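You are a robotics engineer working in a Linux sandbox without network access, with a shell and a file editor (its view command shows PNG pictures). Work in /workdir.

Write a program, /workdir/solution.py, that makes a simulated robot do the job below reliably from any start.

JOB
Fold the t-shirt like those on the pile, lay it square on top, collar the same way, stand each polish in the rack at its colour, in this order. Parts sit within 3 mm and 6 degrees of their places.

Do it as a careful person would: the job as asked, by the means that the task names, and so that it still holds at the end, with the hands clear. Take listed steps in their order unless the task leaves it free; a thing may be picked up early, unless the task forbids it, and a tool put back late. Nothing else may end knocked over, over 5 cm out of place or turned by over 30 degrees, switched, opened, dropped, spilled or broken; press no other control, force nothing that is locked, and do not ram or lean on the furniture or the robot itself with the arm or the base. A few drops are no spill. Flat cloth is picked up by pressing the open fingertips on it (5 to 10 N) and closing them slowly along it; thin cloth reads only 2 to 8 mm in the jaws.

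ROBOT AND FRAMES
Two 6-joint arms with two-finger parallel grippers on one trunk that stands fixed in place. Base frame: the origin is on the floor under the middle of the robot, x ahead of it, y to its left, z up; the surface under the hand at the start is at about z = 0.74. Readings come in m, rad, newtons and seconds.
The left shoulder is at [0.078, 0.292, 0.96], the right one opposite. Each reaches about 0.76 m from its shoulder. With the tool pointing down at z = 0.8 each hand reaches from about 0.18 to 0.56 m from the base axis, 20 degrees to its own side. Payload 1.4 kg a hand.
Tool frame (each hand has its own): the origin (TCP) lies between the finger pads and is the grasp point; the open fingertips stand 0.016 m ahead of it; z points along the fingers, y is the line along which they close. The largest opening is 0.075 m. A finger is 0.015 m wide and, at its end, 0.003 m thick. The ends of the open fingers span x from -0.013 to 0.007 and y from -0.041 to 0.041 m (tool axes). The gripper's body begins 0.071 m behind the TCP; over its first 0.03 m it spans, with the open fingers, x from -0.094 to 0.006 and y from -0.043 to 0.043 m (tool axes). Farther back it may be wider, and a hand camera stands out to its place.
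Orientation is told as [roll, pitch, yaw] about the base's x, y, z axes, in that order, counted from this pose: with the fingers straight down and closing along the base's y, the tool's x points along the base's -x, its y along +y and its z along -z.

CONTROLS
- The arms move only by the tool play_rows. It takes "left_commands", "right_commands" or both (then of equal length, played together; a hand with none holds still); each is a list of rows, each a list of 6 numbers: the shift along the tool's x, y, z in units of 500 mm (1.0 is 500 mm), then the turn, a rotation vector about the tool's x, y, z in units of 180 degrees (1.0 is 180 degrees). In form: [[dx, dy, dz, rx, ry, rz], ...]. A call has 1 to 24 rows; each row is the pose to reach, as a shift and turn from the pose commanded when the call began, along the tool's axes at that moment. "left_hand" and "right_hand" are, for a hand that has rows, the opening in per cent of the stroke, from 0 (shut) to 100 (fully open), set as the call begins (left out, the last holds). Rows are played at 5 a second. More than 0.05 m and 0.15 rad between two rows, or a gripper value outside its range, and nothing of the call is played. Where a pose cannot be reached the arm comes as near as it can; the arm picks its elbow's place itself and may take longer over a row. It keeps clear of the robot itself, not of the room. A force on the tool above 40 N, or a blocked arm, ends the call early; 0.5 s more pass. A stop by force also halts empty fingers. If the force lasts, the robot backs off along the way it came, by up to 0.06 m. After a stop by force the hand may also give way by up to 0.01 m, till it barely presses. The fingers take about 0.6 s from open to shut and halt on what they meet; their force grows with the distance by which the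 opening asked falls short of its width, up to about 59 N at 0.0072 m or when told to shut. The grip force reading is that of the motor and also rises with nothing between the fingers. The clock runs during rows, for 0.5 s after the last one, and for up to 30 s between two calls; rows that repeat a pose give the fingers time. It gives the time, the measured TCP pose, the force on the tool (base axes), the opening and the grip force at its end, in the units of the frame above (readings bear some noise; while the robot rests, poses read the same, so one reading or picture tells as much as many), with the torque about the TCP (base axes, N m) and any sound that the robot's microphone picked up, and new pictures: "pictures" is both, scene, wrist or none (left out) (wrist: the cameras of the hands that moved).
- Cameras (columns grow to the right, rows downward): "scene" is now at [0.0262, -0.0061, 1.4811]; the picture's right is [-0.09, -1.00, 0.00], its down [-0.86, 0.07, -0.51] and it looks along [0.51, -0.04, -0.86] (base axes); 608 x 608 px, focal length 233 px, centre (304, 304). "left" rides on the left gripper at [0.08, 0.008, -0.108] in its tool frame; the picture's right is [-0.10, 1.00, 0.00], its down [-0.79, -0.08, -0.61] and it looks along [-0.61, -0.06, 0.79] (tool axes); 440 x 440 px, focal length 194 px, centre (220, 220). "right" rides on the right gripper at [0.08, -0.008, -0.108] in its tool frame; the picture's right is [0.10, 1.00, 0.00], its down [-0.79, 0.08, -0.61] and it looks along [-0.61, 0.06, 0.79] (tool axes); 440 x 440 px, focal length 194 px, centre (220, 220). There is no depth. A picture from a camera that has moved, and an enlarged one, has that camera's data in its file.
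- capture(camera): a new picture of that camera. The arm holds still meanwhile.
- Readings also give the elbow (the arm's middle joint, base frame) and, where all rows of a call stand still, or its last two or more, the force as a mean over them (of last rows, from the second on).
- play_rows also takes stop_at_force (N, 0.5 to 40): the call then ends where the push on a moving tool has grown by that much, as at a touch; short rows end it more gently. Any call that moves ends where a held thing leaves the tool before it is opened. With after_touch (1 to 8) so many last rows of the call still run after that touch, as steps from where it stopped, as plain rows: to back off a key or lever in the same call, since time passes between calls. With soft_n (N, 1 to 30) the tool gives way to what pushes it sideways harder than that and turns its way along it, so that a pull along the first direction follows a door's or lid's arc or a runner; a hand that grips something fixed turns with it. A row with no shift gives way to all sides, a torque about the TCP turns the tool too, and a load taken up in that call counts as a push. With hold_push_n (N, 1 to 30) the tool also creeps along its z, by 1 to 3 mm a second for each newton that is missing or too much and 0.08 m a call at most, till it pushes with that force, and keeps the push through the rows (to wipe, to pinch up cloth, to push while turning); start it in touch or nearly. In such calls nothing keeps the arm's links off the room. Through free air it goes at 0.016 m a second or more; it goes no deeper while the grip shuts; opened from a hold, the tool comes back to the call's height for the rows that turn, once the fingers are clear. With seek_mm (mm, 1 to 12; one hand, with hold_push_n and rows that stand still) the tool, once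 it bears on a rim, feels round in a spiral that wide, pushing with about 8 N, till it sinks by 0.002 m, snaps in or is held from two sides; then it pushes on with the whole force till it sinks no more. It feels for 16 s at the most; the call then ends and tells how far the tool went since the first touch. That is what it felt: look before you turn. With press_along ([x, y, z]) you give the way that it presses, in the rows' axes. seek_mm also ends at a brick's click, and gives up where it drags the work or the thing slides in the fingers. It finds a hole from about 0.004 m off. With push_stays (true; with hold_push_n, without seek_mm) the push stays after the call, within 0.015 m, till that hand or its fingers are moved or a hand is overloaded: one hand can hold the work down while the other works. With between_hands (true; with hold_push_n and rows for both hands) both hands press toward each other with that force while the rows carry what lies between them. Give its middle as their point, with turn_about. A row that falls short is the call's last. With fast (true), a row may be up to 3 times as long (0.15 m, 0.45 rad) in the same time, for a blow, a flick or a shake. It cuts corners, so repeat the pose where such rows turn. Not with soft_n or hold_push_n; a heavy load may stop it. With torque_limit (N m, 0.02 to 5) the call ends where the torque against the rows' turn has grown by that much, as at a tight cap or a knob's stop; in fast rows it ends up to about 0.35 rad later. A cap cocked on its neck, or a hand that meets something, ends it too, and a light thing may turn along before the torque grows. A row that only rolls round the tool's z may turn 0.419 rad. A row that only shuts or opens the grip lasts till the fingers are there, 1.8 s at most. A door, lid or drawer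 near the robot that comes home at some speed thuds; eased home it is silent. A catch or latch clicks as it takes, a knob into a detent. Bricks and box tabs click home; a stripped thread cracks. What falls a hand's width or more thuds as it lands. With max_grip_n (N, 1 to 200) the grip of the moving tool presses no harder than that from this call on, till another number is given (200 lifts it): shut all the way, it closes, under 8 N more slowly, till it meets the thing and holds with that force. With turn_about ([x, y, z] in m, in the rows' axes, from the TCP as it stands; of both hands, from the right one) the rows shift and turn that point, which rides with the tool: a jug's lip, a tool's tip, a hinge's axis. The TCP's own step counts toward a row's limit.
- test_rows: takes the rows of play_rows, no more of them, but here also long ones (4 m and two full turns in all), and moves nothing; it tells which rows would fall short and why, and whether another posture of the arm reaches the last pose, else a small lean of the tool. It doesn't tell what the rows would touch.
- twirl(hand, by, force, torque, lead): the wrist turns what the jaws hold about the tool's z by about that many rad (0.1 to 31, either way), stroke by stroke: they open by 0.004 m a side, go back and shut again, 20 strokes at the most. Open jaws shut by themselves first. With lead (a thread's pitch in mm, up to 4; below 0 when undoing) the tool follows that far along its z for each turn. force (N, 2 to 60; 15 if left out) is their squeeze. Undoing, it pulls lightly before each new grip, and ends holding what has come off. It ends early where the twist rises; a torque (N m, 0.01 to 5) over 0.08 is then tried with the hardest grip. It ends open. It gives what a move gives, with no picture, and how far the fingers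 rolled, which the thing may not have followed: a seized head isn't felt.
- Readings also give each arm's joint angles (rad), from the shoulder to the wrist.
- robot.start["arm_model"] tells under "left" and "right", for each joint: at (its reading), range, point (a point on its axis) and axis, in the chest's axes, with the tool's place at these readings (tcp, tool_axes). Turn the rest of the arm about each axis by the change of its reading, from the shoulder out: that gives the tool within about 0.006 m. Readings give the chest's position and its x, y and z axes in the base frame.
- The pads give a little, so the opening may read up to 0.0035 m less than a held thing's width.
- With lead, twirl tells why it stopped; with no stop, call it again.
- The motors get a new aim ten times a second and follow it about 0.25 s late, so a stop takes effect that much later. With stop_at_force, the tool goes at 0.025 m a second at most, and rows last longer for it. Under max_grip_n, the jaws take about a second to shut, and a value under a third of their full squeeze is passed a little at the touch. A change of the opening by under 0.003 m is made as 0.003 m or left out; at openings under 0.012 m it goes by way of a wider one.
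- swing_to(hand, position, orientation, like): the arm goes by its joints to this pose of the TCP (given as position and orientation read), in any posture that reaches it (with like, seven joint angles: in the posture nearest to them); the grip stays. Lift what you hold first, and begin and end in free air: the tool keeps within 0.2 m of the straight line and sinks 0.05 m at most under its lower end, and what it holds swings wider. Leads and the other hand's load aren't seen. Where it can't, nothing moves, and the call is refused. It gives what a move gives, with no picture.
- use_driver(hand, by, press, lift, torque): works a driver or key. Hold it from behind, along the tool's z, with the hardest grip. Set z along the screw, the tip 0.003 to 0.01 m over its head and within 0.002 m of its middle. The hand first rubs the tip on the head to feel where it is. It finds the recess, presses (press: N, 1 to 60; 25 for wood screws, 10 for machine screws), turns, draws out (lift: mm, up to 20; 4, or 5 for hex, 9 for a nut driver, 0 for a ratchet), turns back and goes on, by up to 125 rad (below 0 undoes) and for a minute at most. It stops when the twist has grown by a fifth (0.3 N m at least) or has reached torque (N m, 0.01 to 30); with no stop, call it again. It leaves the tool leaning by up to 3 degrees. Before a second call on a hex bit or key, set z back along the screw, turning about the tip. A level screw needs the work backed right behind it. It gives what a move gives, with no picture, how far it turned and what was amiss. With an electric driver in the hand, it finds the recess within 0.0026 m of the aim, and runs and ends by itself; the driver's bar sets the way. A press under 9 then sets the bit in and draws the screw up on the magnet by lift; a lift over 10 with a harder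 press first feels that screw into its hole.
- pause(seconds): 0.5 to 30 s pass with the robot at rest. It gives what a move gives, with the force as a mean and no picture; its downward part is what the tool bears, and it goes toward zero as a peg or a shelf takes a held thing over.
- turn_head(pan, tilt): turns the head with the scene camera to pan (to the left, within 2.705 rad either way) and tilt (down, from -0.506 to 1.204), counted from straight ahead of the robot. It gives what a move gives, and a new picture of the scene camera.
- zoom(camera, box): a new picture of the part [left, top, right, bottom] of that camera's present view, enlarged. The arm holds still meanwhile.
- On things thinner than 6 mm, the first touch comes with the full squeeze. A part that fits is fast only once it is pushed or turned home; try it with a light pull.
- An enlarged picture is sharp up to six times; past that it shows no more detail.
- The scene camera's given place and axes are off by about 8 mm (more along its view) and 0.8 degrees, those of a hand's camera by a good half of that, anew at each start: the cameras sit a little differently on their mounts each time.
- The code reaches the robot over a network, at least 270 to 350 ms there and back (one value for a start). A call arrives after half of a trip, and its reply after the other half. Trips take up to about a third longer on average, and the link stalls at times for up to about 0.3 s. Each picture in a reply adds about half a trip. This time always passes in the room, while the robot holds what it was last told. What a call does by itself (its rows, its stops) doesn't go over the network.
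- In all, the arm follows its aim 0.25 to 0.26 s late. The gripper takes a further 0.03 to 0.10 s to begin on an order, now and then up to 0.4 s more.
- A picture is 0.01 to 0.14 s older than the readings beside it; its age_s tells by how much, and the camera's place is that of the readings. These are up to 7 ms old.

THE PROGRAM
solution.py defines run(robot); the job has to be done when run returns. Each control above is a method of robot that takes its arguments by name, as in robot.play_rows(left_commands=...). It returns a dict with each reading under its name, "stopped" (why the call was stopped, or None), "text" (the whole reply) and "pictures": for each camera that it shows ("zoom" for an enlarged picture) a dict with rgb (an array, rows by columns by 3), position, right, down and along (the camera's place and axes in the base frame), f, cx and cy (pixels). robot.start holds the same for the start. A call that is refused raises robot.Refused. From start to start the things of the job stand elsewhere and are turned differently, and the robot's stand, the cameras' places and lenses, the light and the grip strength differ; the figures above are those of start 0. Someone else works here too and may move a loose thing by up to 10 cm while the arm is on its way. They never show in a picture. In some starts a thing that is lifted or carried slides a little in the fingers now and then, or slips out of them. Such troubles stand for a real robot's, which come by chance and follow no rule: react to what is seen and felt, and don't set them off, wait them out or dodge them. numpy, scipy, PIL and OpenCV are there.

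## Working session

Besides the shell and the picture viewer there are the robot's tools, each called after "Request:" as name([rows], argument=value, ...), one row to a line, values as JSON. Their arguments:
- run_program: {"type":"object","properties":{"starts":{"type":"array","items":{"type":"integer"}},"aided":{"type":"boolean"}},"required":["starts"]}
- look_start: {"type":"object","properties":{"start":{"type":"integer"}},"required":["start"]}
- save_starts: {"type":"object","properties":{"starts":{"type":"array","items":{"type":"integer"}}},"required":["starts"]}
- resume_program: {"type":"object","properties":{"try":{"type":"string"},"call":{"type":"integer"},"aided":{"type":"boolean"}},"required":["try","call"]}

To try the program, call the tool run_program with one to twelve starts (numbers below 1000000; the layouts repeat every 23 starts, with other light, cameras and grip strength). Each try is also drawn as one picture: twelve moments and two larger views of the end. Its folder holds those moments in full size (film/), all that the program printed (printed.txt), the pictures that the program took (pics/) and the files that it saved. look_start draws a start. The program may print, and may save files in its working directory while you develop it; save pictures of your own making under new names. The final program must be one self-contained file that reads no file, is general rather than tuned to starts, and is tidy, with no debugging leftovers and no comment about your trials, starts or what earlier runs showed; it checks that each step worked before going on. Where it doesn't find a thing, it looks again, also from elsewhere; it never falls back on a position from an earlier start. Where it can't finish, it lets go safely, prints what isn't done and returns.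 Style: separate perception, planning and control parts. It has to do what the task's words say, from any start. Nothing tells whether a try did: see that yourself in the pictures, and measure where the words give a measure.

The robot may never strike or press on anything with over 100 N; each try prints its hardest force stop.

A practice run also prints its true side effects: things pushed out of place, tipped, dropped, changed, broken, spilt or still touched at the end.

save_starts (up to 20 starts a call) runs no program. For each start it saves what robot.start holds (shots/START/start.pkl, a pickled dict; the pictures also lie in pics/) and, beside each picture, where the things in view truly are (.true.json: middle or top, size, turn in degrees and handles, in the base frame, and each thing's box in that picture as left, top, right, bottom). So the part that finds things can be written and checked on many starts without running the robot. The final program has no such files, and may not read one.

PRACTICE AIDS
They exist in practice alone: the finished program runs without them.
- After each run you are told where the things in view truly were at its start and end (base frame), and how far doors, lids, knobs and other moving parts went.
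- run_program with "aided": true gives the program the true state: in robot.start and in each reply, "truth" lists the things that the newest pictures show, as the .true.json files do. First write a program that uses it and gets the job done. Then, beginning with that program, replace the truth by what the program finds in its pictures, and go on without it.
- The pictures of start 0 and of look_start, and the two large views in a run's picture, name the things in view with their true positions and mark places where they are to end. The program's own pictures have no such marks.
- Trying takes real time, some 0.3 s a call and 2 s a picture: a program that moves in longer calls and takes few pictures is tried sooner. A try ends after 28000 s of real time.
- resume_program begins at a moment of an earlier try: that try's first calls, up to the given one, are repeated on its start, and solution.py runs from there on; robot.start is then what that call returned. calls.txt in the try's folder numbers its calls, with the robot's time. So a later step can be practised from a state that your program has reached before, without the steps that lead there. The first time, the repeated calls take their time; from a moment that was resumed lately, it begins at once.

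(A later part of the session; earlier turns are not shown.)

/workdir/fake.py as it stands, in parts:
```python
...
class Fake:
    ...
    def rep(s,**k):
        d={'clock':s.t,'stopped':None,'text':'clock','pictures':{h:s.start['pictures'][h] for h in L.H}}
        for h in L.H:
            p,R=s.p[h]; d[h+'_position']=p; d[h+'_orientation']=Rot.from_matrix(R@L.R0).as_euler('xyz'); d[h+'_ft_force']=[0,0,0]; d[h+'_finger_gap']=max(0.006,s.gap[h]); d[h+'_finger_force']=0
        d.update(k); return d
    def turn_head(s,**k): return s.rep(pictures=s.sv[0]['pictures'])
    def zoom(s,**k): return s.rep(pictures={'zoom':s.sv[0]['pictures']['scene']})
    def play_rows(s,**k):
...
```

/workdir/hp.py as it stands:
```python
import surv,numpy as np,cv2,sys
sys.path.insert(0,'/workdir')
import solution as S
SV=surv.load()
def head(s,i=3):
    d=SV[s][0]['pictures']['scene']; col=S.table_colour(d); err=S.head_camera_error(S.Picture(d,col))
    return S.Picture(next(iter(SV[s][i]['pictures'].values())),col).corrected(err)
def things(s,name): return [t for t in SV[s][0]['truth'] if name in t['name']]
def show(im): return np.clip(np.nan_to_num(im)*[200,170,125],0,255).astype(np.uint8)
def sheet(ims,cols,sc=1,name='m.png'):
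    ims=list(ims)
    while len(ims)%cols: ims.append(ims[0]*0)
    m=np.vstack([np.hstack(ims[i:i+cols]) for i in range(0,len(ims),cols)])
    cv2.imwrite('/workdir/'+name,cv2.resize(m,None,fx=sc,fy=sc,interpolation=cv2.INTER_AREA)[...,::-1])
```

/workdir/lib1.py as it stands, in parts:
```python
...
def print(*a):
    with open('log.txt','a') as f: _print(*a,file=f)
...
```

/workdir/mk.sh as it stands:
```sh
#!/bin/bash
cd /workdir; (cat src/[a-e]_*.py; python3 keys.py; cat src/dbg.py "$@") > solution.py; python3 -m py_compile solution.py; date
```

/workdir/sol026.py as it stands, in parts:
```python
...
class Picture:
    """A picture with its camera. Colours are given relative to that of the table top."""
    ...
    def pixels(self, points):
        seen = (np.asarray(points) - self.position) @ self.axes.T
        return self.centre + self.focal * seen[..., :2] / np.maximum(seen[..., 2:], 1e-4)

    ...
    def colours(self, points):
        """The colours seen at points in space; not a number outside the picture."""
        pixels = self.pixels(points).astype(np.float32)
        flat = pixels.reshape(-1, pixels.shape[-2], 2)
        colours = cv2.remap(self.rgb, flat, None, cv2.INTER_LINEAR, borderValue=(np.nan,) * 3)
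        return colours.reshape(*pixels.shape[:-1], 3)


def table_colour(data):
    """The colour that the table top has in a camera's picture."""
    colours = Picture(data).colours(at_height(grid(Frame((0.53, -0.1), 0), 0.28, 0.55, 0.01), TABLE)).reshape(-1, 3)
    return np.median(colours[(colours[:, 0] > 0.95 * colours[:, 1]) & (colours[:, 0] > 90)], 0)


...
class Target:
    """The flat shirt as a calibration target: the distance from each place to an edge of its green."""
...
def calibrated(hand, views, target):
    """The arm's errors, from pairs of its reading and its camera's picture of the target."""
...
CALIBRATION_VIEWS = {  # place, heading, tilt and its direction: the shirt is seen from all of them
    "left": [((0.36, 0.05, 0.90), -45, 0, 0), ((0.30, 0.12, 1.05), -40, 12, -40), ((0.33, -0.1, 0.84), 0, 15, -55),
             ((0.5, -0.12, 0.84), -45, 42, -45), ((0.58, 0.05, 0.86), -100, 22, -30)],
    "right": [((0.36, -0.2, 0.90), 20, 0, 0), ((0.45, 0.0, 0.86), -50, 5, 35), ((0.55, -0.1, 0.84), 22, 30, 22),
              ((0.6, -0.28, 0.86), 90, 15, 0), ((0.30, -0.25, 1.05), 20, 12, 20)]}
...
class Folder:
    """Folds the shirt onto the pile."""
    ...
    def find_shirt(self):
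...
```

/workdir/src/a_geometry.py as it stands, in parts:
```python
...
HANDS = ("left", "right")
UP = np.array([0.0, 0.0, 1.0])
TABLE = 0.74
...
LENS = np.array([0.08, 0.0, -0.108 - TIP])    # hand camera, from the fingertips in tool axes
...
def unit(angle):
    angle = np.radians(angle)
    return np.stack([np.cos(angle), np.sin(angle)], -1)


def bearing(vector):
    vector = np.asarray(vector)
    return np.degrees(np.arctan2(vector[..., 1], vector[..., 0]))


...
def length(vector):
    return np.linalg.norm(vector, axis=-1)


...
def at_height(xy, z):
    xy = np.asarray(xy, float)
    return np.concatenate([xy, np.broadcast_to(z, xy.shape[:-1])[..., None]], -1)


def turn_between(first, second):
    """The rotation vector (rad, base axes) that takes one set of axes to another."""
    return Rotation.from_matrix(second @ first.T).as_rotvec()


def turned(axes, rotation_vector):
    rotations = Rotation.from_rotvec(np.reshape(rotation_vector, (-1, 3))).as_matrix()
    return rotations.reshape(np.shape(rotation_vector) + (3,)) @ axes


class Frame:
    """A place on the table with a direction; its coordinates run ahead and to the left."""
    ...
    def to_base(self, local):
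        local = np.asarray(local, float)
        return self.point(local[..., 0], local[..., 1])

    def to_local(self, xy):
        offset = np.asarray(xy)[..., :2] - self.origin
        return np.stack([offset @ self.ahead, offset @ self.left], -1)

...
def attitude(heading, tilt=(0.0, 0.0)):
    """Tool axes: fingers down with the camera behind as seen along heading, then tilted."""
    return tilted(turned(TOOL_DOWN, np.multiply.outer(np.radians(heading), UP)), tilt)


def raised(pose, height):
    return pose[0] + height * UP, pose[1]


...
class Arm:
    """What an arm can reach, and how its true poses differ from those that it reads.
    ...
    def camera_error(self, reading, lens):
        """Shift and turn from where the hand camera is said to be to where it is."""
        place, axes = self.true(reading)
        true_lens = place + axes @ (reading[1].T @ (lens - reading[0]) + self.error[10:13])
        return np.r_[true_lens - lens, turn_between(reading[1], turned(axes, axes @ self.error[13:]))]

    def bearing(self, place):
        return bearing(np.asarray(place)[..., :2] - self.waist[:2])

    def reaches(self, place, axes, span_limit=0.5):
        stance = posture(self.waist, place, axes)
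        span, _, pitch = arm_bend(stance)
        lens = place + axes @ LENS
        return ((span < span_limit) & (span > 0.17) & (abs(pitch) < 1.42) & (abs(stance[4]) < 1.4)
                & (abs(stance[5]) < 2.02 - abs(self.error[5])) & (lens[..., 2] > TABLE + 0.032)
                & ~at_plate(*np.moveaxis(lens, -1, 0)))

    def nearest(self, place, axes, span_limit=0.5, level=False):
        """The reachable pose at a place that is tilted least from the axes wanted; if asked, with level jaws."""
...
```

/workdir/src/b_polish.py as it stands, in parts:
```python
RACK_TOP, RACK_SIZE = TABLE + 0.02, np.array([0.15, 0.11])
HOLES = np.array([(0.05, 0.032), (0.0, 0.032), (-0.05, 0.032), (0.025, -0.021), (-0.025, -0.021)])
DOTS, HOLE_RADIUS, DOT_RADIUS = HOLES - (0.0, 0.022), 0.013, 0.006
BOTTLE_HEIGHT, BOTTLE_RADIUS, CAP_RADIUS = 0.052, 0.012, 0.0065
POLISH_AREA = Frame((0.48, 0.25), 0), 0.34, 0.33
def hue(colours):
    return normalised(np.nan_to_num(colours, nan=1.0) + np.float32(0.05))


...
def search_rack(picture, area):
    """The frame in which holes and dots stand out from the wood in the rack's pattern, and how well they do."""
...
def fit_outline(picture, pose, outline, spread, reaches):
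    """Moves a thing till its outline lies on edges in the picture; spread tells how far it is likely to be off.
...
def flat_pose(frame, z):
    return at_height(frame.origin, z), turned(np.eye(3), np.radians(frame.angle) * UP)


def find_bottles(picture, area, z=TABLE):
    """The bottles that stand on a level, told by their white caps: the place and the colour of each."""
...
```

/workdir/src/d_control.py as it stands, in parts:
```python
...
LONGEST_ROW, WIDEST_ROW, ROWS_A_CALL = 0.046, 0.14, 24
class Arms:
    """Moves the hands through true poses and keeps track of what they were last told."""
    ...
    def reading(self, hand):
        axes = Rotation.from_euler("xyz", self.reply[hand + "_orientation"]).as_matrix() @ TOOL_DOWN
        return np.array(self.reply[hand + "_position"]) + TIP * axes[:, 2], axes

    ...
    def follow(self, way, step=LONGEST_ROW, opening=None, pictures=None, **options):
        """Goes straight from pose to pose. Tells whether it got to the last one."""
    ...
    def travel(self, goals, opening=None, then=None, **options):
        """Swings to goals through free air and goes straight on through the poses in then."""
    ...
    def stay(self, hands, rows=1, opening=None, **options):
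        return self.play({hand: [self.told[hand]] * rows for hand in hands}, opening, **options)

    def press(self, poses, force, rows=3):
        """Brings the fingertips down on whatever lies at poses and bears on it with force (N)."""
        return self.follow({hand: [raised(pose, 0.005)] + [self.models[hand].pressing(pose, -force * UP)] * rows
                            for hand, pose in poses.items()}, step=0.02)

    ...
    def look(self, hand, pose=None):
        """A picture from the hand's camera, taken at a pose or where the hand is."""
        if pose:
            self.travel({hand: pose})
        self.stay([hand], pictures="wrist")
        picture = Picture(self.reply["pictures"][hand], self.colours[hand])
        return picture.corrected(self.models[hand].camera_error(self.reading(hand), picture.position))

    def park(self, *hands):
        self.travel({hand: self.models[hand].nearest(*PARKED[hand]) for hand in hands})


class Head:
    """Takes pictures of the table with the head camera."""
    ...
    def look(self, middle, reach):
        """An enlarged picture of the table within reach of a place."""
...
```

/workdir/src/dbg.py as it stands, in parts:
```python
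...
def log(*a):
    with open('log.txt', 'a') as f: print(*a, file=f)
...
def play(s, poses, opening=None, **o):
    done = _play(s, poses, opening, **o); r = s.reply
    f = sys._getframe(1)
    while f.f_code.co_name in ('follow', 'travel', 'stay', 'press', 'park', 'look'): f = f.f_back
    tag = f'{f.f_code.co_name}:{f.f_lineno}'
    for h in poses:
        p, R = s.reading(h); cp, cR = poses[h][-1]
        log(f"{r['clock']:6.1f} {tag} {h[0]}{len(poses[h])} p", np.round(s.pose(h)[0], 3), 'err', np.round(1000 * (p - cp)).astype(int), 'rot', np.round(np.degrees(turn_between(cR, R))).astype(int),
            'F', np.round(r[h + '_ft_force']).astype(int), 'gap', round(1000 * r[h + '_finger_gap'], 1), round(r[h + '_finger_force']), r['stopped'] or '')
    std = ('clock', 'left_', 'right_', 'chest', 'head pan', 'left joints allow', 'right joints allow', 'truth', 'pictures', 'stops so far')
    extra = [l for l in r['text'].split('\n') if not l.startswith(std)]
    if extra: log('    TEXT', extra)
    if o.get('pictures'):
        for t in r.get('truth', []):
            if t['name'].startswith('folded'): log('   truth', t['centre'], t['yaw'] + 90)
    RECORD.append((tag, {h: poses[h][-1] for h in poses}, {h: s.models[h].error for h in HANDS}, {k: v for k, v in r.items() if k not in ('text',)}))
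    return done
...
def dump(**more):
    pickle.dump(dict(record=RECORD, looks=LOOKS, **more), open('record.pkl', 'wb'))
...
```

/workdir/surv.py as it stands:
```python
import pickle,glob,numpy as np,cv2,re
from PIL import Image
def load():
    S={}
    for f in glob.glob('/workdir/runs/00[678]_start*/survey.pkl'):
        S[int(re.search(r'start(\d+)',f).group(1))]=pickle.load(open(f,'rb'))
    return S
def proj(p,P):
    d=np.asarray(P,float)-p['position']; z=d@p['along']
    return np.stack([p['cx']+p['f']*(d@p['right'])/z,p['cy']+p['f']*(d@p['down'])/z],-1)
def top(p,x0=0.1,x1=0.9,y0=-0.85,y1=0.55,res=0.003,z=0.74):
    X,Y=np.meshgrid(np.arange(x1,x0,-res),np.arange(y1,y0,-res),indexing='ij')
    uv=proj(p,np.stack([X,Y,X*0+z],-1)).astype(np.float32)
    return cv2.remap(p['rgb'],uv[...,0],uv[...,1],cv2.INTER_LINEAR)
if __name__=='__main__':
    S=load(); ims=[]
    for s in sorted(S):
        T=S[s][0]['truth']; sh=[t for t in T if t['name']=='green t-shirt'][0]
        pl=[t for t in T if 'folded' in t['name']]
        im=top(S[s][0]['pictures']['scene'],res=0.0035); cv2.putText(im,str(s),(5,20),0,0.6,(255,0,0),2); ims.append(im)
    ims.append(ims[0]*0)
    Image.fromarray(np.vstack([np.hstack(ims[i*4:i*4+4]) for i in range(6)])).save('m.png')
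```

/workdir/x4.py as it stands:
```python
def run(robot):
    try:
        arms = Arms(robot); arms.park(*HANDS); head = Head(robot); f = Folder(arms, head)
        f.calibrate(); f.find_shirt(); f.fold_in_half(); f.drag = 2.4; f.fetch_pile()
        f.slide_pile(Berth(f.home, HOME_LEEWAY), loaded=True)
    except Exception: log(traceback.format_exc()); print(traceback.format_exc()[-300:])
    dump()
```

```bash
cd /workdir; cat > src/c_polish.py <<'E'



class Reacher:
    """Plans how the left hand holds a bottle by its cap: leaning enough to reach, and clear of other things."""
    OPENING, GRIP_HEIGHT, PAD, CARRY = 0.04, 0.045, np.array([-0.001, 0.0, -0.01]), 0.075
    LEANS, TURNS, SPAN = np.arange(14, 59, 2.0), np.arange(-100, 101, 10.0), 0.503
    HULL = np.array([(x, side * min(0.023 + 0.34 * back, 0.043), -back) for back in np.arange(0, 0.12, 0.015)
                     for x in (0.007, -0.001 - 0.3 * back, -0.009 - 0.65 * back) for side in (-1, 1)]
                    + [(x, 0.0, -0.11) for x in (0.0, 0.02, 0.04)]
                    + [LENS + (0.79 * up + 0.61 * back, 0.008 + y, 0.61 * up - 0.79 * back)
                       for up in (-0.022, 0, 0.022) for y in (-0.022, 0, 0.022) for back in (-0.002, 0.026)])

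    def __init__(self, arm, rack):
        self.arm, self.rack = arm, rack

    @classmethod
    def pose(cls, base, heading, lean):
        """The hand's pose on a bottle that stands at base."""
        axes = attitude(heading, np.asarray(lean)[..., None] * unit(heading))
        return base + cls.GRIP_HEIGHT * UP - axes @ cls.PAD, axes

    def clearance(self, place, axes, bottles):
        """How far the hand keeps from the table, the rack and the bottles that stand at these places."""
        points = place[..., None, :] + self.HULL @ np.swapaxes(axes, -1, -2)
        outside = (abs(self.rack.to_local(points)) - RACK_SIZE / 2).max(-1)
        room = 0.008 + np.minimum(points[..., 2] - TABLE, np.maximum(outside, points[..., 2] - RACK_TOP))
        for bottle in bottles:
            radius = np.where(points[..., 2] > TABLE + 0.04, CAP_RADIUS, BOTTLE_RADIUS)
            room = np.minimum(room, np.maximum(length(points[..., :2] - bottle[:2]) - radius,
                                               points[..., 2] - TABLE - BOTTLE_HEIGHT))
        return room.min(-1)

    def headings(self, base, others, preferred=0.0):
        """For each lean the best heading of the hand at a bottle's place, and what it costs."""
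        leans, turns = np.meshgrid(self.LEANS, self.TURNS, indexing="ij")
        headings = self.arm.bearing(base) + turns
        place, axes = self.pose(base, headings, leans)
        room = self.clearance(place, axes, others)
        costs = 0.002 * abs(turns - preferred) + 60 * np.maximum(0, 0.022 - room)
        usable = room > 0.007
        for height, span in ((0, self.SPAN), (0.035, self.SPAN), (self.CARRY, self.SPAN + 0.006)):
            usable &= self.arm.reaches(place + height * UP, axes, span)
        costs[~usable] = np.inf
        return headings[np.arange(len(leans)), costs.argmin(1)], costs.min(1)

    def move(self, source, goal, others):
        """The cheapest way to take a bottle from source to goal, or None."""
        (picks, pick_costs), (puts, put_costs) = self.headings(source, others), self.headings(goal, others)
        costs = pick_costs + put_costs + 0.012 * self.LEANS
        best = costs.argmin()
        return Move(costs[best], self.LEANS[best], picks[best], puts[best]) if costs[best] < np.inf else None


Move = collections.namedtuple("Move", "cost lean pick put")
E
./mk.sh x4.py; cat > t11.py <<'E'
from hp import *
import time
np.set_printoptions(precision=3,suppress=True,linewidth=200)
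for s in range(23):
    p=head(s,3); f,sc=S.search_rack(p,S.POLISH_AREA)
    B=S.find_bottles(p,S.POLISH_AREA)[:5]
    dots=p.colours(S.at_height(f.to_base(S.DOTS),0.76)[None])[0]
    cost=S.length(S.hue(dots)[:,None]-S.hue(np.array([b[1] for b in B]))[None])
    r,c=S.optimize.linear_sum_assignment(cost)
    pos={h:S.at_height(B[b][0],0.74) for h,b in zip(r,c)}; holes=S.at_height(f.to_base(S.HOLES),0.746)
    R=S.Reacher(S.Arm('left'),f); out=[]; t0=time.time()
    for h in np.argsort(-S.length(holes[:,:2]-R.arm.waist[:2])):
        m=R.move(pos[h],holes[h],[pos[k] for k in pos if k!=h]); 
        out.append('NONE %s'%pos[h][:2] if m is None else f'L{m.lean:.0f} {m.pick-R.arm.bearing(pos[h]):.0f}/{m.put-R.arm.bearing(holes[h]):.0f} c{m.cost-0.012*m.lean:.2f}'); pos[h]=holes[h]
    print(s,round(cost[r,c].max(),2),' | '.join(out),round(time.time()-t0,1))
E
python3 t11.py
```

```text
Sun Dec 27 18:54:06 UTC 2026
0 0.05 L48 0/0 c0.00 | L38 0/-10 c0.02 | L36 0/0 c0.00 | L30 0/-10 c0.02 | L26 0/-10 c0.08 0.1
1 0.03 L38 -20/0 c0.04 | L38 0/30 c0.09 | L36 0/40 c0.08 | L26 60/0 c0.12 | L24 0/40 c0.14 0.1
2 0.13 L30 0/0 c0.00 | L26 0/20 c0.04 | L26 -20/-30 c0.10 | L20 0/-30 c0.13 | L14 0/-30 c0.07 0.1
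3 0.06 L44 0/20 c0.04 | L42 -60/-30 c0.19 | L40 -10/-40 c0.10 | L30 0/0 c0.00 | L34 0/-30 c0.08 0.1
4 0.08 L26 0/0 c0.00 | L24 0/0 c0.00 | L24 0/0 c0.43 | L14 0/0 c0.00 | L14 -10/-60 c0.23 0.1
5 0.03 L54 0/-20 c0.08 | L52 0/-30 c0.10 | L44 0/20 c0.04 | L42 0/-30 c0.06 | L36 -60/-30 c0.21 0.1
6 0.07 L44 -50/0 c0.10 | L38 -30/0 c0.06 | L32 0/-10 c0.02 | L28 0/20 c0.04 | L22 0/-20 c0.04 0.1
7 0.07 L26 0/0 c0.00 | L30 0/50 c0.10 | L30 -30/50 c0.23 | L14 0/0 c0.00 | L14 0/-60 c0.21 0.1
8 0.06 L34 0/0 c0.00 | L28 0/0 c0.05 | L30 0/-30 c0.06 | L22 0/-20 c0.11 | L14 0/-30 c0.06 0.1
9 0.03 L40 0/0 c0.00 | L46 -40/40 c0.20 | L50 -50/50 c0.20 | L28 0/0 c0.00 | L36 0/40 c0.13 0.1
10 0.04 L42 -60/0 c0.12 | L46 0/-40 c0.08 | L42 0/-40 c0.14 | L28 0/0 c0.00 | L30 0/-40 c0.13 0.1
11 0.08 L28 -60/0 c0.12 | L18 0/-10 c0.02 | L16 -40/0 c0.16 | L14 0/-10 c0.02 | L14 0/0 c0.10 0.1
12 0.04 L26 30/0 c0.06 | L24 0/-40 c0.08 | L18 0/-40 c0.08 | L14 0/20 c0.04 | L14 0/-40 c0.17 0.1
13 0.02 L32 -60/0 c0.12 | L30 0/0 c0.00 | L30 0/0 c0.42 | L20 0/0 c0.00 | L28 0/-60 c0.19 0.1
14 0.07 L52 -20/20 c0.08 | L42 0/10 c0.25 | L42 0/-10 c0.02 | L36 0/20 c0.04 | L32 0/30 c0.06 0.1
15 0.08 L22 0/0 c0.00 | L22 40/0 c0.09 | L34 0/-60 c0.16 | L14 0/0 c0.00 | L14 0/60 c0.21 0.1
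16 0.07 L20 0/0 c0.00 | L26 0/-50 c0.10 | L22 0/-60 c0.12 | L14 0/0 c0.00 | L14 0/-60 c0.21 0.1
17 0.05 L52 0/0 c0.00 | L42 0/0 c0.00 | L42 0/10 c0.08 | L32 0/0 c0.00 | L32 0/0 c0.08 0.1
18 0.11 L20 0/0 c0.00 | L30 0/60 c0.12 | L14 0/0 c0.00 | L14 0/-60 c0.21 | L14 0/70 c0.14 0.1
19 0.06 L38 0/0 c0.00 | L34 -10/0 c0.02 | L30 0/20 c0.04 | L26 0/10 c0.08 | L18 0/20 c0.04 0.1
20 0.08 L48 20/0 c0.04 | L38 0/0 c0.00 | L38 0/10 c0.04 | L28 0/0 c0.00 | L28 -30/0 c0.13 0.1
21 0.09 L50 0/0 c0.00 | L40 10/-10 c0.04 | L38 0/10 c0.02 | L32 0/-10 c0.02 | L28 -10/0 c0.09 0.1
22 0.1 L46 0/-10 c0.02 | L56 0/40 c0.26 | L34 -60/0 c0.12 | L46 0/50 c0.10 | L44 0/50 c0.15 0.1
```

```bash
cd /workdir; python3 - <<'E'
s=open('src/c_polish.py').read()
s=s.replace('''    HULL = np.array([(x, side * min(0.023 + 0.34 * back, 0.043), -back) for back in np.arange(0, 0.12, 0.015)
                     for x in (0.007, -0.001 - 0.3 * back, -0.009 - 0.65 * back) for side in (-1, 1)]
                    + [(x, 0.0, -0.11) for x in (0.0, 0.02, 0.04)]
                    + [LENS + (0.79 * up + 0.61 * back, 0.008 + y, 0.61 * up - 0.79 * back)
                       for up in (-0.022, 0, 0.022) for y in (-0.022, 0, 0.022) for back in (-0.002, 0.026)])
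''','''    CAMERA = np.array([(x, 0.0, -0.11) for x in (0.0, 0.02, 0.04)]
                      + [LENS + (0.79 * up + 0.61 * back, 0.008 + y, 0.61 * up - 0.79 * back)
                         for up in (-0.022, 0, 0.022) for y in (-0.022, 0, 0.022) for back in (-0.002, 0.026)])
''')
s=s.replace('OPENING, GRIP_HEIGHT, PAD, CARRY = 0.04, 0.045,','OPENING, RELEASE, GRIP_HEIGHT, PAD, CARRY = 0.036, 0.025, 0.045,')
s=s.replace('''    def clearance(self, place, axes, bottles):''','''    def clearance(self, place, axes, opening, bottles):''')
s=s.replace('''        points = place[..., None, :] + self.HULL @ np.swapaxes(axes, -1, -2)
''','''        fingers = [(x, side * min(opening / 2 + 0.003 + 0.34 * back, 0.043), -back) for back in np.arange(0, 0.12, 0.015)
                   for x in (0.007, -0.001 - 0.3 * back, -0.009 - 0.65 * back) for side in (-1, 1)]
        points = place[..., None, :] + np.r_[fingers, self.CAMERA] @ np.swapaxes(axes, -1, -2)
''')
s=s.replace('def headings(self, base, others, preferred=0.0)','def headings(self, base, opening, others)').replace('self.clearance(place, axes, others)','self.clearance(place, axes, opening, others)').replace('abs(turns - preferred) + 60 * np.maximum(0, 0.022 - room)','abs(turns) + 60 * np.maximum(0, 0.018 - room)')
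s=s.replace('''(picks, pick_costs), (puts, put_costs) = self.headings(source, others), self.headings(goal, others)''','''picks, pick_costs = self.headings(source, self.OPENING, others)
        puts, put_costs = self.headings(goal, self.RELEASE, others)''')
open('src/c_polish.py','w').write(s)
s=open('src/d_control.py').read()
s=s.replace('''    def press(self, poses''','''    def settle(self, hand, pose, tolerance=0.001, tries=3, step=LONGEST_ROW):
        """Goes to a pose, and then aims beyond it by as much as the soft arm stays short."""
        aim = pose
        for _ in range(tries):
            self.follow({hand: [aim, aim]}, step)
            place, axes = self.pose(hand)
            shift, turn = pose[0] - place, turn_between(axes, pose[1])
            log('SETTLE', (1000 * shift).round(1), np.degrees(turn).round(1))
            if length(shift) < tolerance and length(turn) < 20 * tolerance:
                break
            aim = aim[0] + shift, turned(aim[1], turn)

    def press(self, poses''')
open('src/d_control.py','w').write(s)
s=open('src/dbg.py').read()
s=s.replace("'park', 'look')","'park', 'look', 'settle')")
open('src/dbg.py','w').write(s)
E
cat > x5.py <<'E'
SHOTS=[]
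def shot(arms, tag, point, **more):
    p = arms.look('left'); raw = arms.reply['pictures']['left']
    c, r = np.clip(p.pixels(point), 110, 330).astype(int).tolist()
    z = arms.robot.zoom(camera='left', box=[c - 110, r - 110, c + 110, r + 110])
    SHOTS.append(dict(tag=tag, raw=raw, zoom=z['pictures']['zoom'], colour=arms.colours['left'], error=arms.models['left'].camera_error(arms.reading('left'), np.array(raw['position'])),
                      pose=arms.pose('left'), truth=arms.reply.get('truth'), **more))
def run(robot):
    try:
        arms = Arms(robot); arms.park(*HANDS); head = Head(robot); f = Folder(arms, head)
        global HANDS_
        target = Target(f.find_shirt(), f.shirt); hand = 'left'; shots = []
        for place, heading, tilt, towards in CALIBRATION_VIEWS[hand]:
            arms.travel({hand: arms.models[hand].nearest(place, attitude(heading, tilt * unit(towards)))})
            arms.stay([hand], pictures="wrist"); shots.append((arms.reading(hand), arms.reply["pictures"][hand]))
        arms.travel({hand: arms.models[hand].nearest((0.16, 0.64, 0.93), attitude(74, 5 * unit(74)))})
        colour = table_colour(shots[0][1])
        arms.models[hand], agreement = calibrated(hand, [(reading, Picture(data, colour)) for reading, data in shots], target); arms.colours[hand] = colour
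        p = head.look(POLISH_AREA[0].origin, 0.36)
        rack, sc = search_rack(p, POLISH_AREA)
        (pl, ax), sh = fit_outline(p, flat_pose(rack, 0.76), rack_outline, np.array([.01, .01, 0, 0, 0, .1]), (0.005, 0.003, 0.002))
        rack = Frame(pl, bearing(ax[:, 0]))
        B = find_bottles(p, POLISH_AREA)[:5]
        dots = p.colours(at_height(rack.to_base(DOTS), 0.76)[None])[0]
        r, c = optimize.linear_sum_assignment(length(hue(dots)[:, None] - hue(np.array([b[1] for b in B]))[None]))
        pos = {h: at_height(B[b][0], 0.74) for h, b in zip(r, c)}; holes = at_height(rack.to_base(HOLES), 0.746)
        R = Reacher(arms.models[hand], rack)
        for h in np.argsort(-length(holes[:, :2] - R.arm.waist[:2])):
            m = R.move(pos[h], holes[h], [pos[k] for k in pos if k != h]); log('MOVE', h, m, pos[h], holes[h])
            if m is None: continue
            pick, put = R.pose(pos[h], m.pick, m.lean), R.pose(holes[h], m.put, m.lean)
            info = dict(h=int(h), lean=m.lean, src=pos[h], hole=holes[h], rack=rack.row, pick=pick, put=put)
            arms.travel({hand: raised(pick, 0.075)}, R.OPENING, then={hand: [raised(pick, 0.04)]})
            shot(arms, 'pre', pos[h] + 0.025 * UP, **info)
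            arms.settle(hand, pick, 0.0015, 2, 0.02)
            arms.stay([hand], opening=0.0, max_grip_n=30)
            shot(arms, 'grip', pos[h] + 0.025 * UP, **info)
            arms.follow({hand: [raised(pick, 0.075)]})
            arms.travel({hand: raised(put, 0.075)})
            arms.settle(hand, raised(put, 0.026), 0.001, 3, 0.02)
            shot(arms, 'hover', holes[h] + 0.025 * UP, **info)
            aim = arms.aim(hand)
            arms.follow({hand: [raised(aim, -0.009)] * 2}, 0.01)
            before = arms.pose(hand)[0]
            arms.stay([hand], 3, hold_push_n=4, seek_mm=6, press_along=(-UP @ aim[1]).tolist())
            log('SEEK', (1000 * (arms.pose(hand)[0] - before)).round(1), (1000 * (arms.pose(hand)[0] - put[0])).round(1))
            shot(arms, 'in', holes[h] + 0.025 * UP, **info)
            arms.stay([hand], 2, opening=R.RELEASE)
            log('OPEN', (1000 * (arms.pose(hand)[0] - put[0])).round(1), (1000 * (arms.aim(hand)[0] - put[0])).round(1))
            arms.follow({hand: [raised(arms.aim(hand), 0.075)]}, 0.025)
            pos[h] = holes[h]
        arms.travel({hand: arms.models[hand].nearest((0.16, 0.64, 0.93), attitude(74, 5 * unit(74)))})
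        head.look(rack.origin, 0.15); head.look(POLISH_AREA[0].origin, 0.36)
    except Exception: log(traceback.format_exc()); print(traceback.format_exc()[-300:])
    dump(shots=SHOTS)
E
./mk.sh x5.py; python3 t11.py | head -8; python3 - <<'E'
s=open('/workdir/fake.py').read()
s=s.replace("def zoom(s,**k): return s.rep(pictures={'zoom':s.sv[0]['pictures']['scene']})","def zoom(s,**k): return s.rep(pictures={'zoom':s.sv[3]['pictures']['zoom'] if k['camera']=='scene' and k['box'][2]<330 else s.sv[0]['pictures']['scene']})")
open('/workdir/fake.py','w').write(s)
E
python3 fake.py 0 5 14
```

```text
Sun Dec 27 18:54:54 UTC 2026
0 0.05 L48 0/0 c0.00 | L38 0/0 c0.00 | L36 0/0 c0.00 | L30 0/0 c0.00 | L26 0/0 c0.00 0.1
1 0.03 L38 -10/0 c0.02 | L34 0/0 c0.00 | L30 0/0 c0.00 | L26 10/0 c0.03 | L20 0/0 c0.00 0.1
2 0.13 L30 0/0 c0.00 | L24 0/0 c0.00 | L24 -10/0 c0.02 | L18 0/0 c0.01 | L14 0/0 c0.02 0.1
3 0.06 L44 0/-10 c0.03 | L38 -20/0 c0.04 | L34 0/0 c0.00 | L30 0/0 c0.00 | L24 0/0 c0.00 0.1
4 0.08 L26 0/0 c0.00 | L24 0/0 c0.00 | L24 0/0 c0.00 | L14 0/0 c0.00 | L14 -10/0 c0.02 0.1
5 0.03 L54 0/-20 c0.04 | L46 0/0 c0.00 | L44 0/20 c0.04 | L36 0/0 c0.00 | L32 -50/0 c0.10 0.1
6 0.07 L44 -50/0 c0.10 | L38 -30/0 c0.06 | L32 0/0 c0.00 | L28 0/0 c0.00 | L22 0/0 c0.00 0.1
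7 0.07 L26 0/0 c0.00 | L22 0/0 c0.00 | L22 -30/0 c0.06 | L14 0/0 c0.00 | L14 0/0 c0.00 0.1
start 0
  t 69.9 left 1 (array([0.693, 0.308, 0.875]), array([ 0.51,  0.01,  1.14,  0.55,  0.79,  0.  , -0.  ]), np.float64(0.923))
  t 130.5 left 1 (array([0.638, 0.281, 0.874]), array([ 0.51, -0.03,  1.13,  0.48,  1.08,  0.  ,  0.  ]), np.float64(0.95))
  time 136
start 5
  t 70.8 left 1 (array([0.362, 0.147, 0.817]), array([ 0.19, -0.47,  0.03,  2.64, -0.3 ,  0.  , -0.  ]), np.float64(0.851))
  t 74.3 left 1 (array([0.362, 0.147, 0.817]), array([ 0.19, -0.47,  0.03,  2.64, -0.3 ,  0.  , -0.  ]), np.float64(0.851))
  t 75.4 left 4 (array([0.362, 0.147, 0.777]), array([ 0.17, -0.47,  0.22,  2.69, -0.54,  0.  , -0.  ]), np.float64(0.811))
  t 77.1 left 1 (array([0.362, 0.147, 0.777]), array([ 0.17, -0.47,  0.22,  2.69, -0.54,  0.  , -0.  ]), np.float64(0.811))
  t 78.2 left 1 (array([0.362, 0.147, 0.777]), array([ 0.17, -0.47,  0.22,  2.69, -0.54,  0.  , -0.  ]), np.float64(0.811))
  t 79.3 left 1 (array([0.362, 0.147, 0.815]), array([ 0.19, -0.47,  0.04,  2.65, -0.32,  0.  , -0.  ]), np.float64(0.848))
  t 110.5 left 1 (array([0.685, 0.299, 0.874]), array([ 0.51, -0.  ,  1.15,  0.51,  0.86,  0.  , -0.  ]), np.float64(0.928))
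  t 112.0 left 1 (array([0.23 , 0.14 , 0.816]), array([ 0.19, -0.53, -0.15,  2.63,  0.38, -0.49, -1.01]), np.float64(0.879))
  t 115.7 left 1 (array([0.23 , 0.14 , 0.816]), array([ 0.19, -0.53, -0.15,  2.63,  0.38, -0.49, -1.01]), np.float64(0.879))
  t 116.8 left 4 (array([0.23 , 0.14 , 0.776]), array([ 0.17, -0.53,  0.02,  2.7 ,  0.14, -0.49, -1.01]), np.float64(0.839))
  t 118.5 left 1 (array([0.23 , 0.14 , 0.776]), array([ 0.17, -0.53,  0.02,  2.7 ,  0.14, -0.49, -1.01]), np.float64(0.839))
  t 119.6 left 1 (array([0.23 , 0.14 , 0.776]), array([ 0.17, -0.53,  0.02,  2.7 ,  0.14, -0.49, -1.01]), np.float64(0.839))
  t 120.7 left 1 (array([0.23 , 0.14 , 0.813]), array([ 0.19, -0.53, -0.14,  2.63,  0.36, -0.49, -1.01]), np.float64(0.876))
  t 133.7 left 1 (array([0.665, 0.345, 0.874]), array([0.51, 0.07, 1.13, 0.51, 0.94, 0.  , 0.  ]), np.float64(0.937))
  time 140
start 14
  t 48.9 left 1 (array([0.733, 0.256, 0.876]), array([ 0.51, -0.13,  1.19,  0.54,  0.58,  0.31,  0.27]), np.float64(0.894))
  t 69.3 left 1 (array([0.703, 0.214, 0.875]), array([ 0.51, -0.16,  1.15,  0.55,  0.72,  0.13,  0.15]), np.float64(0.914))
  t 108.5 left 1 (array([0.674, 0.265, 0.874]), array([ 0.51, -0.06,  1.13,  0.52,  0.89,  0.  , -0.  ]), np.float64(0.932))
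  t 127.9 left 1 (array([0.643, 0.225, 0.874]), array([ 0.51, -0.13,  1.13,  0.49,  1.03,  0.  , -0.  ]), np.float64(0.946))
  time 134
```

Request:
run_program(starts=[0,5,14,12], aided=true)

```text
start 0: the program ran to its end; ended at 272 s after 125 calls; force stops 2, the hardest at 46 N; side effects: none; picture: runs/027_start0/film.png
truly, at the start (base frame, m): green t-shirt middle [0.524, -0.14, 0.742], its own corners (two of the hem, then the upper outer ends) [[0.264, 0.042, 0.742], [0.264, -0.322, 0.743], [0.651, -0.415, 0.743], [0.651, 0.134, 0.743]], the middle of its top edge [0.748, -0.14, 0.742], 100% lying open; party rack middle [0.665, 0.279, 0.75], turned -38.0 degrees; party polish middle [0.597, 0.154, 0.766], turned -81.0 degrees; party polish middle [0.514, 0.343, 0.766], turned 145.0 degrees; party polish middle [0.514, 0.15, 0.766], turned -52.0 degrees; party polish middle [0.415, 0.123, 0.766], turned -143.0 degrees; party polish middle [0.452, 0.228, 0.766], turned 179.0 degrees
truly, at the end (base frame, m): green t-shirt middle [0.515, -0.148, 0.743], its own corners (two of the hem, then the upper outer ends) [[0.271, 0.039, 0.742], [0.264, -0.323, 0.742], [0.652, -0.413, 0.742], [0.569, 0.074, 0.741]], the middle of its top edge [0.742, -0.136, 0.742], 96% lying open; party rack middle [0.41, 0.063, 0.763], turned -65.0 degrees; party polish middle [0.394, -0.046, 0.754], turned 8.0 degrees; party polish middle [0.555, 0.092, 0.752], turned 165.0 degrees; party polish middle [0.464, 0.033, 0.78], turned -69.0 degrees; party polish middle [0.329, 0.088, 0.752], turned -80.0 degrees; party polish middle [0.416, 0.231, 0.752], turned -83.0 degrees; folded green t-shirt middle [0.472, -0.57, 0.771], turned -85.0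 degrees; folded green t-shirt middle [0.473, -0.563, 0.75], turned -87.0 degrees

start 5: the program ran to its end; ended at 266 s after 123 calls; force stops 1, the hardest at 47 N; side effects: none; picture: runs/027_start5/film.png
truly, at the start (base frame, m): green t-shirt middle [0.474, -0.14, 0.742], its own corners (two of the hem, then the upper outer ends) [[0.214, 0.042, 0.742], [0.214, -0.322, 0.743], [0.601, -0.415, 0.743], [0.601, 0.134, 0.743]], the middle of its top edge [0.698, -0.14, 0.742], 100% lying open; party rack middle [0.706, 0.308, 0.75], turned 113.0 degrees; party polish middle [0.354, 0.146, 0.766], turned -64.0 degrees; party polish middle [0.568, 0.283, 0.766], turned 169.0 degrees; party polish middle [0.23, 0.141, 0.766], turned 128.0 degrees; party polish middle [0.492, 0.351, 0.766], turned 132.0 degrees; party polish middle [0.48, 0.203, 0.766], turned 23.0 degrees
truly, at the end (base frame, m): green t-shirt middle [0.474, -0.14, 0.742], its own corners (two of the hem, then the upper outer ends) [[0.214, 0.042, 0.742], [0.214, -0.322, 0.743], [0.601, -0.415, 0.743], [0.601, 0.134, 0.743]], the middle of its top edge [0.698, -0.14, 0.742], 100% lying open; party rack middle [0.711, 0.31, 0.75], turned 116.0 degrees; party polish middle [0.276, 0.077, 0.752], turned -129.0 degrees; party polish middle [0.676, 0.295, 0.779], turned 171.0 degrees; party polish middle [0.674, 0.342, 0.786], turned -133.0 degrees; party polish middle [0.74, 0.297, 0.776], turned 114.0 degrees; party polish middle [0.73, 0.341, 0.786], turned 43.0 degrees; folded green t-shirt middle [0.455, -0.578, 0.771], turned -119.0 degrees; folded green t-shirt middle [0.455, -0.569, 0.75], turned -122.0 degrees

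start 14: the program ran to its end; ended at 287 s after 127 calls; force stops 2, the hardest at 40 N; side effects: none; picture: runs/027_start14/film.png
truly, at the start (base frame, m): green t-shirt middle [0.524, -0.14, 0.742], its own corners (two of the hem, then the upper outer ends) [[0.264, 0.042, 0.742], [0.264, -0.322, 0.743], [0.651, -0.414, 0.743], [0.651, 0.134, 0.743]], the middle of its top edge [0.748, -0.14, 0.742], 100% lying open; party rack middle [0.691, 0.243, 0.75], turned 53.0 degrees; party polish middle [0.53, 0.161, 0.766], turned -1.0 degrees; party polish middle [0.564, 0.279, 0.766], turned 105.0 degrees; party polish middle [0.502, 0.3, 0.766], turned 22.0 degrees; party polish middle [0.465, 0.142, 0.766], turned -83.0 degrees; party polish middle [0.509, 0.206, 0.766], turned -61.0 degrees
truly, at the end (base frame, m): green t-shirt middle [0.524, -0.14, 0.742], its own corners (two of the hem, then the upper outer ends) [[0.264, 0.042, 0.742], [0.264, -0.322, 0.743], [0.651, -0.414, 0.743], [0.651, 0.134, 0.743]], the middle of its top edge [0.748, -0.14, 0.742], 100% lying open; party rack middle [0.503, 0.35, 0.75], turned 47.0 degrees; party polish middle [0.473, 0.116, 0.752], turned -45.0 degrees; party polish middle [0.413, 0.529, 0.752], turned 94.0 degrees; party polish middle [0.375, 0.361, 0.766], turned -65.0 degrees; party polish middle [0.427, 0.109, 0.766], turned 4.0 degrees; party polish middle [0.618, 0.314, 0.752], turned -150.0 degrees; folded green t-shirt middle [0.508, -0.562, 0.771], turned -100.0 degrees; folded green t-shirt middle [0.506, -0.565, 0.75], turned -102.0 degrees

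start 12: the program ran to its end; ended at 273 s after 122 calls; force stops 3, the hardest at 40 N; side effects: none; picture: runs/027_start12/film.png
truly, at the start (base frame, m): green t-shirt middle [0.474, -0.14, 0.742], its own corners (two of the hem, then the upper outer ends) [[0.214, 0.042, 0.742], [0.214, -0.322, 0.743], [0.601, -0.415, 0.743], [0.601, 0.134, 0.743]], the middle of its top edge [0.698, -0.14, 0.742], 100% lying open; party rack middle [0.578, 0.24, 0.75], turned -70.0 degrees; party polish middle [0.351, 0.175, 0.766], turned -170.0 degrees; party polish middle [0.365, 0.271, 0.766], turned -148.0 degrees; party polish middle [0.305, 0.34, 0.766], turned 134.0 degrees; party polish middle [0.303, 0.128, 0.766], turned 121.0 degrees; party polish middle [0.313, 0.225, 0.766], turned -105.0 degrees
truly, at the end (base frame, m): green t-shirt middle [0.474, -0.14, 0.742], its own corners (two of the hem, then the upper outer ends) [[0.214, 0.042, 0.742], [0.214, -0.322, 0.743], [0.601, -0.415, 0.743], [0.601, 0.134, 0.743]], the middle of its top edge [0.698, -0.14, 0.742], 100% lying open; party rack middle [0.58, 0.239, 0.75], turned -68.0 degrees; party polish middle [0.351, 0.176, 0.766], turned -172.0 degrees; party polish middle [0.365, 0.271, 0.766], turned -148.0 degrees; party polish middle [0.618, 0.214, 0.773], turned 49.0 degrees; party polish middle [0.552, 0.255, 0.776], turned 149.0 degrees; party polish middle [0.301, 0.227, 0.766], turned -98.0 degrees; folded green t-shirt middle [0.402, -0.561, 0.771], turned -88.0 degrees; folded green t-shirt middle [0.399, -0.556, 0.75], turned -90.0 degrees
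```

```bash
cd /workdir; awk '/MOVE/{n++} n>=1 && n<=2' runs/027_start12/log.txt | cut -c1-330 | head -70
```

```text
MOVE 0 Move(cost=np.float64(0.44), lean=np.float64(30.0), pick=np.float64(49.649903910202084), put=np.float64(-9.29943592362197)) [0.306 0.346 0.74 ] [0.6264 0.2067 0.746 ]
  36.6 run:1367 l12 p [0.309 0.348 0.816] err [ 0 -1  0] rot [0 0 0] F [0 0 2] gap 35.9 0 
  37.6 shot:1337 l1 p [0.308 0.348 0.815] err [ 0 -1 -1] rot [0 0 0] F [0 0 0] gap 35.9 0 
   truth [0.402, -0.561, 0.771] 2.0
   truth [0.399, -0.556, 0.75] 0.0
  39.6 run:1369 l3 p [0.309 0.349 0.777] err [1 0 1] rot [0 0 0] F [-1  0  2] gap 35.9 0 
SETTLE [-0.8  0.3 -1. ] [ 0.3  0.2 -0. ]
  41.4 run:1370 l1 p [0.307 0.35  0.775] err [-1  1 -1] rot [0 0 0] F [-2  0  0] gap 13.9 29 
  42.4 shot:1337 l1 p [0.307 0.35  0.775] err [-1  1 -1] rot [0 0 0] F [-1  0  0] gap 13.9 28 
   truth [0.402, -0.561, 0.771] 2.0
   truth [0.399, -0.556, 0.75] 0.0
  44.3 run:1372 l2 p [0.307 0.349 0.847] err [-2  0 -4] rot [0 1 0] F [ 0  0 -4] gap 14.7 0 
  46.9 run:1373 l9 p [0.63  0.209 0.861] err [-1  3  4] rot [0 0 0] F [-12   2  -1] gap 13.9 28 
  48.6 run:1374 l4 p [0.63  0.209 0.81 ] err [0 3 2] rot [0 0 1] F [0 0 0] gap 13.9 28 
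SETTLE [ 0.2 -2.8 -2.4] [-0.  -0.1 -0.6]
  49.8 run:1374 l2 p [0.629 0.207 0.804] err [-1  3 -1] rot [0 0 0] F [4 0 0] gap 13.9 28 
SETTLE [ 1.  -0.5  3.9] [-0.2 -0.2  0.2]
  51.1 run:1374 l2 p [0.632 0.205 0.808] err [ 0  2 -1] rot [0 0 0] F [14 -3 -1] gap 13.9 28 
SETTLE [-1.4  1.2 -0.2] [0.1 0.4 0.3]
  52.1 shot:1337 l1 p [0.631 0.205 0.806] err [ 0  2 -3] rot [0 0 0] F [ 2 -1  1] gap 13.9 28 
   truth [0.402, -0.561, 0.771] 2.0
   truth [0.399, -0.556, 0.75] 0.0
  54.0 run:1377 l2 p [0.632 0.205 0.803] err [0 2 3] rot [0 0 0] F [-1  1  1] gap 13.9 28 
  72.0 run:1379 l3 p [0.638 0.205 0.796] err [ 6  3 -6] rot [-1 -4  0] F [-3  0  8] gap 13.9 28 
    TEXT ['the left tool went since the first touch: [0.004, -0.0002, -0.0001]']
SEEK [ 5.6  0.6 -7.5] [ 7.3 -0.6 13.8]
  73.1 shot:1337 l1 p [0.638 0.205 0.796] err [ 6  3 -6] rot [-1 -4  0] F [-2  0  8] gap 13.9 28 
   truth [0.402, -0.561, 0.771] 2.0
   truth [0.399, -0.556, 0.75] 0.0
  75.1 run:1382 l2 p [0.625 0.207 0.768] err [ -6   4 -33] rot [-1 -1  0] F [-3  0  2] gap 24.8 0 
OPEN [ -5.    1.  -14.1] [ 1.3 -3.3 18.5]
  76.5 run:1384 l3 p [0.622 0.209 0.829] err [-10   6 -46] rot [0 0 0] F [-3  1 -2] gap 24.8 0 
MOVE 1 Move(cost=np.float64(0.28800000000000003), lean=np.float64(24.0), pick=np.float64(-4.574559719025864), put=np.float64(-4.8777997343455315)) [0.368 0.276 0.74 ] [0.6093 0.2537 0.746 ]
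  79.0 run:1367 l8 p [0.362 0.281 0.776] err [-10   5 -40] rot [0 0 0] F [0 0 2] gap 35.7 0 
  80.0 shot:1337 l1 p [0.362 0.281 0.776] err [-10   5 -40] rot [0 0 0] F [1 0 0] gap 35.7 0 
   truth [0.402, -0.561, 0.771] 2.0
   truth [0.399, -0.556, 0.75] 0.0
  82.1 run:1369 l3 p [0.363 0.28  0.743] err [ -8   4 -33] rot [0 0 0] F [ 0  0 -1] gap 35.7 0 stopped in row 3 (left hand): the force on the tool passed its limit at 40 N (the readings are from after the stop); the commanded pose is now the measured one
    TEXT ['stopped in row 3 (left hand): the force on the tool passed its limit at 40 N (the readings are from after the stop); the commanded pose is now the measured one']
SETTLE [ 7.6 -4.2 32.9] [0.4 0.1 0.2]
  83.9 run:1369 l5 p [0.377 0.272 0.806] err [-2  0 -3] rot [0 0 0] F [-1  0 -1] gap 35.7 0 
SETTLE [ -5.4   3.8 -30.3] [-0.5 -0.6  0.1]
  86.0 run:1370 l1 p [0.377 0.272 0.806] err [-2  1 -3] rot [0 0 0] F [0 0 0] gap 0.0 13 
  87.0 shot:1337 l1 p [0.377 0.272 0.806] err [-2  1 -2] rot [0 0 0] F [0 0 0] gap 0.0 13 
   truth [0.402, -0.561, 0.771] 2.0
   truth [0.399, -0.556, 0.75] 0.0
  88.6 run:1372 l1 p [0.37  0.274 0.847] err [-1 -2 -4] rot [0 0 0] F [ 0 -1 -4] gap 0.0 13 
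  90.7 run:1373 l6 p [0.61  0.252 0.856] err [-2 -1  0] rot [0 0 0] F [-13   1  -1] gap 0.0 13 
  92.3 run:1374 l4 p [0.612 0.253 0.812] err [-1 -1  4] rot [0 0 0] F [3 0 1] gap 0.0 13 
SETTLE [ 0.5  0.9 -4.4] [-0.   0.3 -0.1]
  93.5 run:1374 l2 p [0.612 0.253 0.806] err [-1 -1  2] rot [0 0 0] F [-5  0  0] gap 0.0 13 
SETTLE [0.9 0.2 1.9] [-0.1 -0.   0.2]
  94.7 run:1374 l2 p [0.613 0.253 0.806] err [-1 -1  1] rot [0 0 0] F [-7  0 -1] gap 0.0 13 
SETTLE [-0.6  0.4  1.1] [-0.1  0.2  0.1]
  95.7 shot:1337 l1 p [0.613 0.253 0.807] err [-1 -1  1] rot [0 0 0] F [-4  1  0] gap 0.0 13 
   truth [0.402, -0.561, 0.771] 2.0
   truth [0.399, -0.556, 0.75] 0.0
  97.5 run:1377 l2 p [0.613 0.252 0.799] err [ 0 -2  3] rot [0 0 0] F [-6  0  0] gap 0.0 13 
 118.6 run:1379 l3 p [0.614 0.252 0.758] err [  0  -3 -38] rot [-1  2 -1] F [-9  0  8] gap 0.0 13 
    TEXT ['the left tool went since the first touch: [0.001, 0.0003, 0.0002]']
SEEK [  0.2  -0.6 -41.7] [  1.2  -1.6 -23.7]
 119.6 shot:1337 l1 p [0.614 0.252 0.758] err [  0  -3 -38] rot [-1  2 -1] F [-8  1  8] gap 0.0 13 
   truth [0.402, -0.561, 0.771] 2.0
   truth [0.399, -0.556, 0.75] 0.0
 122.6 run:1382 l2 p [0.611 0.253 0.763] err [ -3  -2 -32] rot [-1  3 -1] F [1 0 1] gap 25.0 0 
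OPEN [ -1.7  -0.6 -18.1] [ 1.4  1.1 14.6]
 124.2 run:1384 l4 p [0.622 0.254 0.799] err [  8   0 -72] rot [0 1 0] F [-9  1 -1] gap 25.0 0 
```

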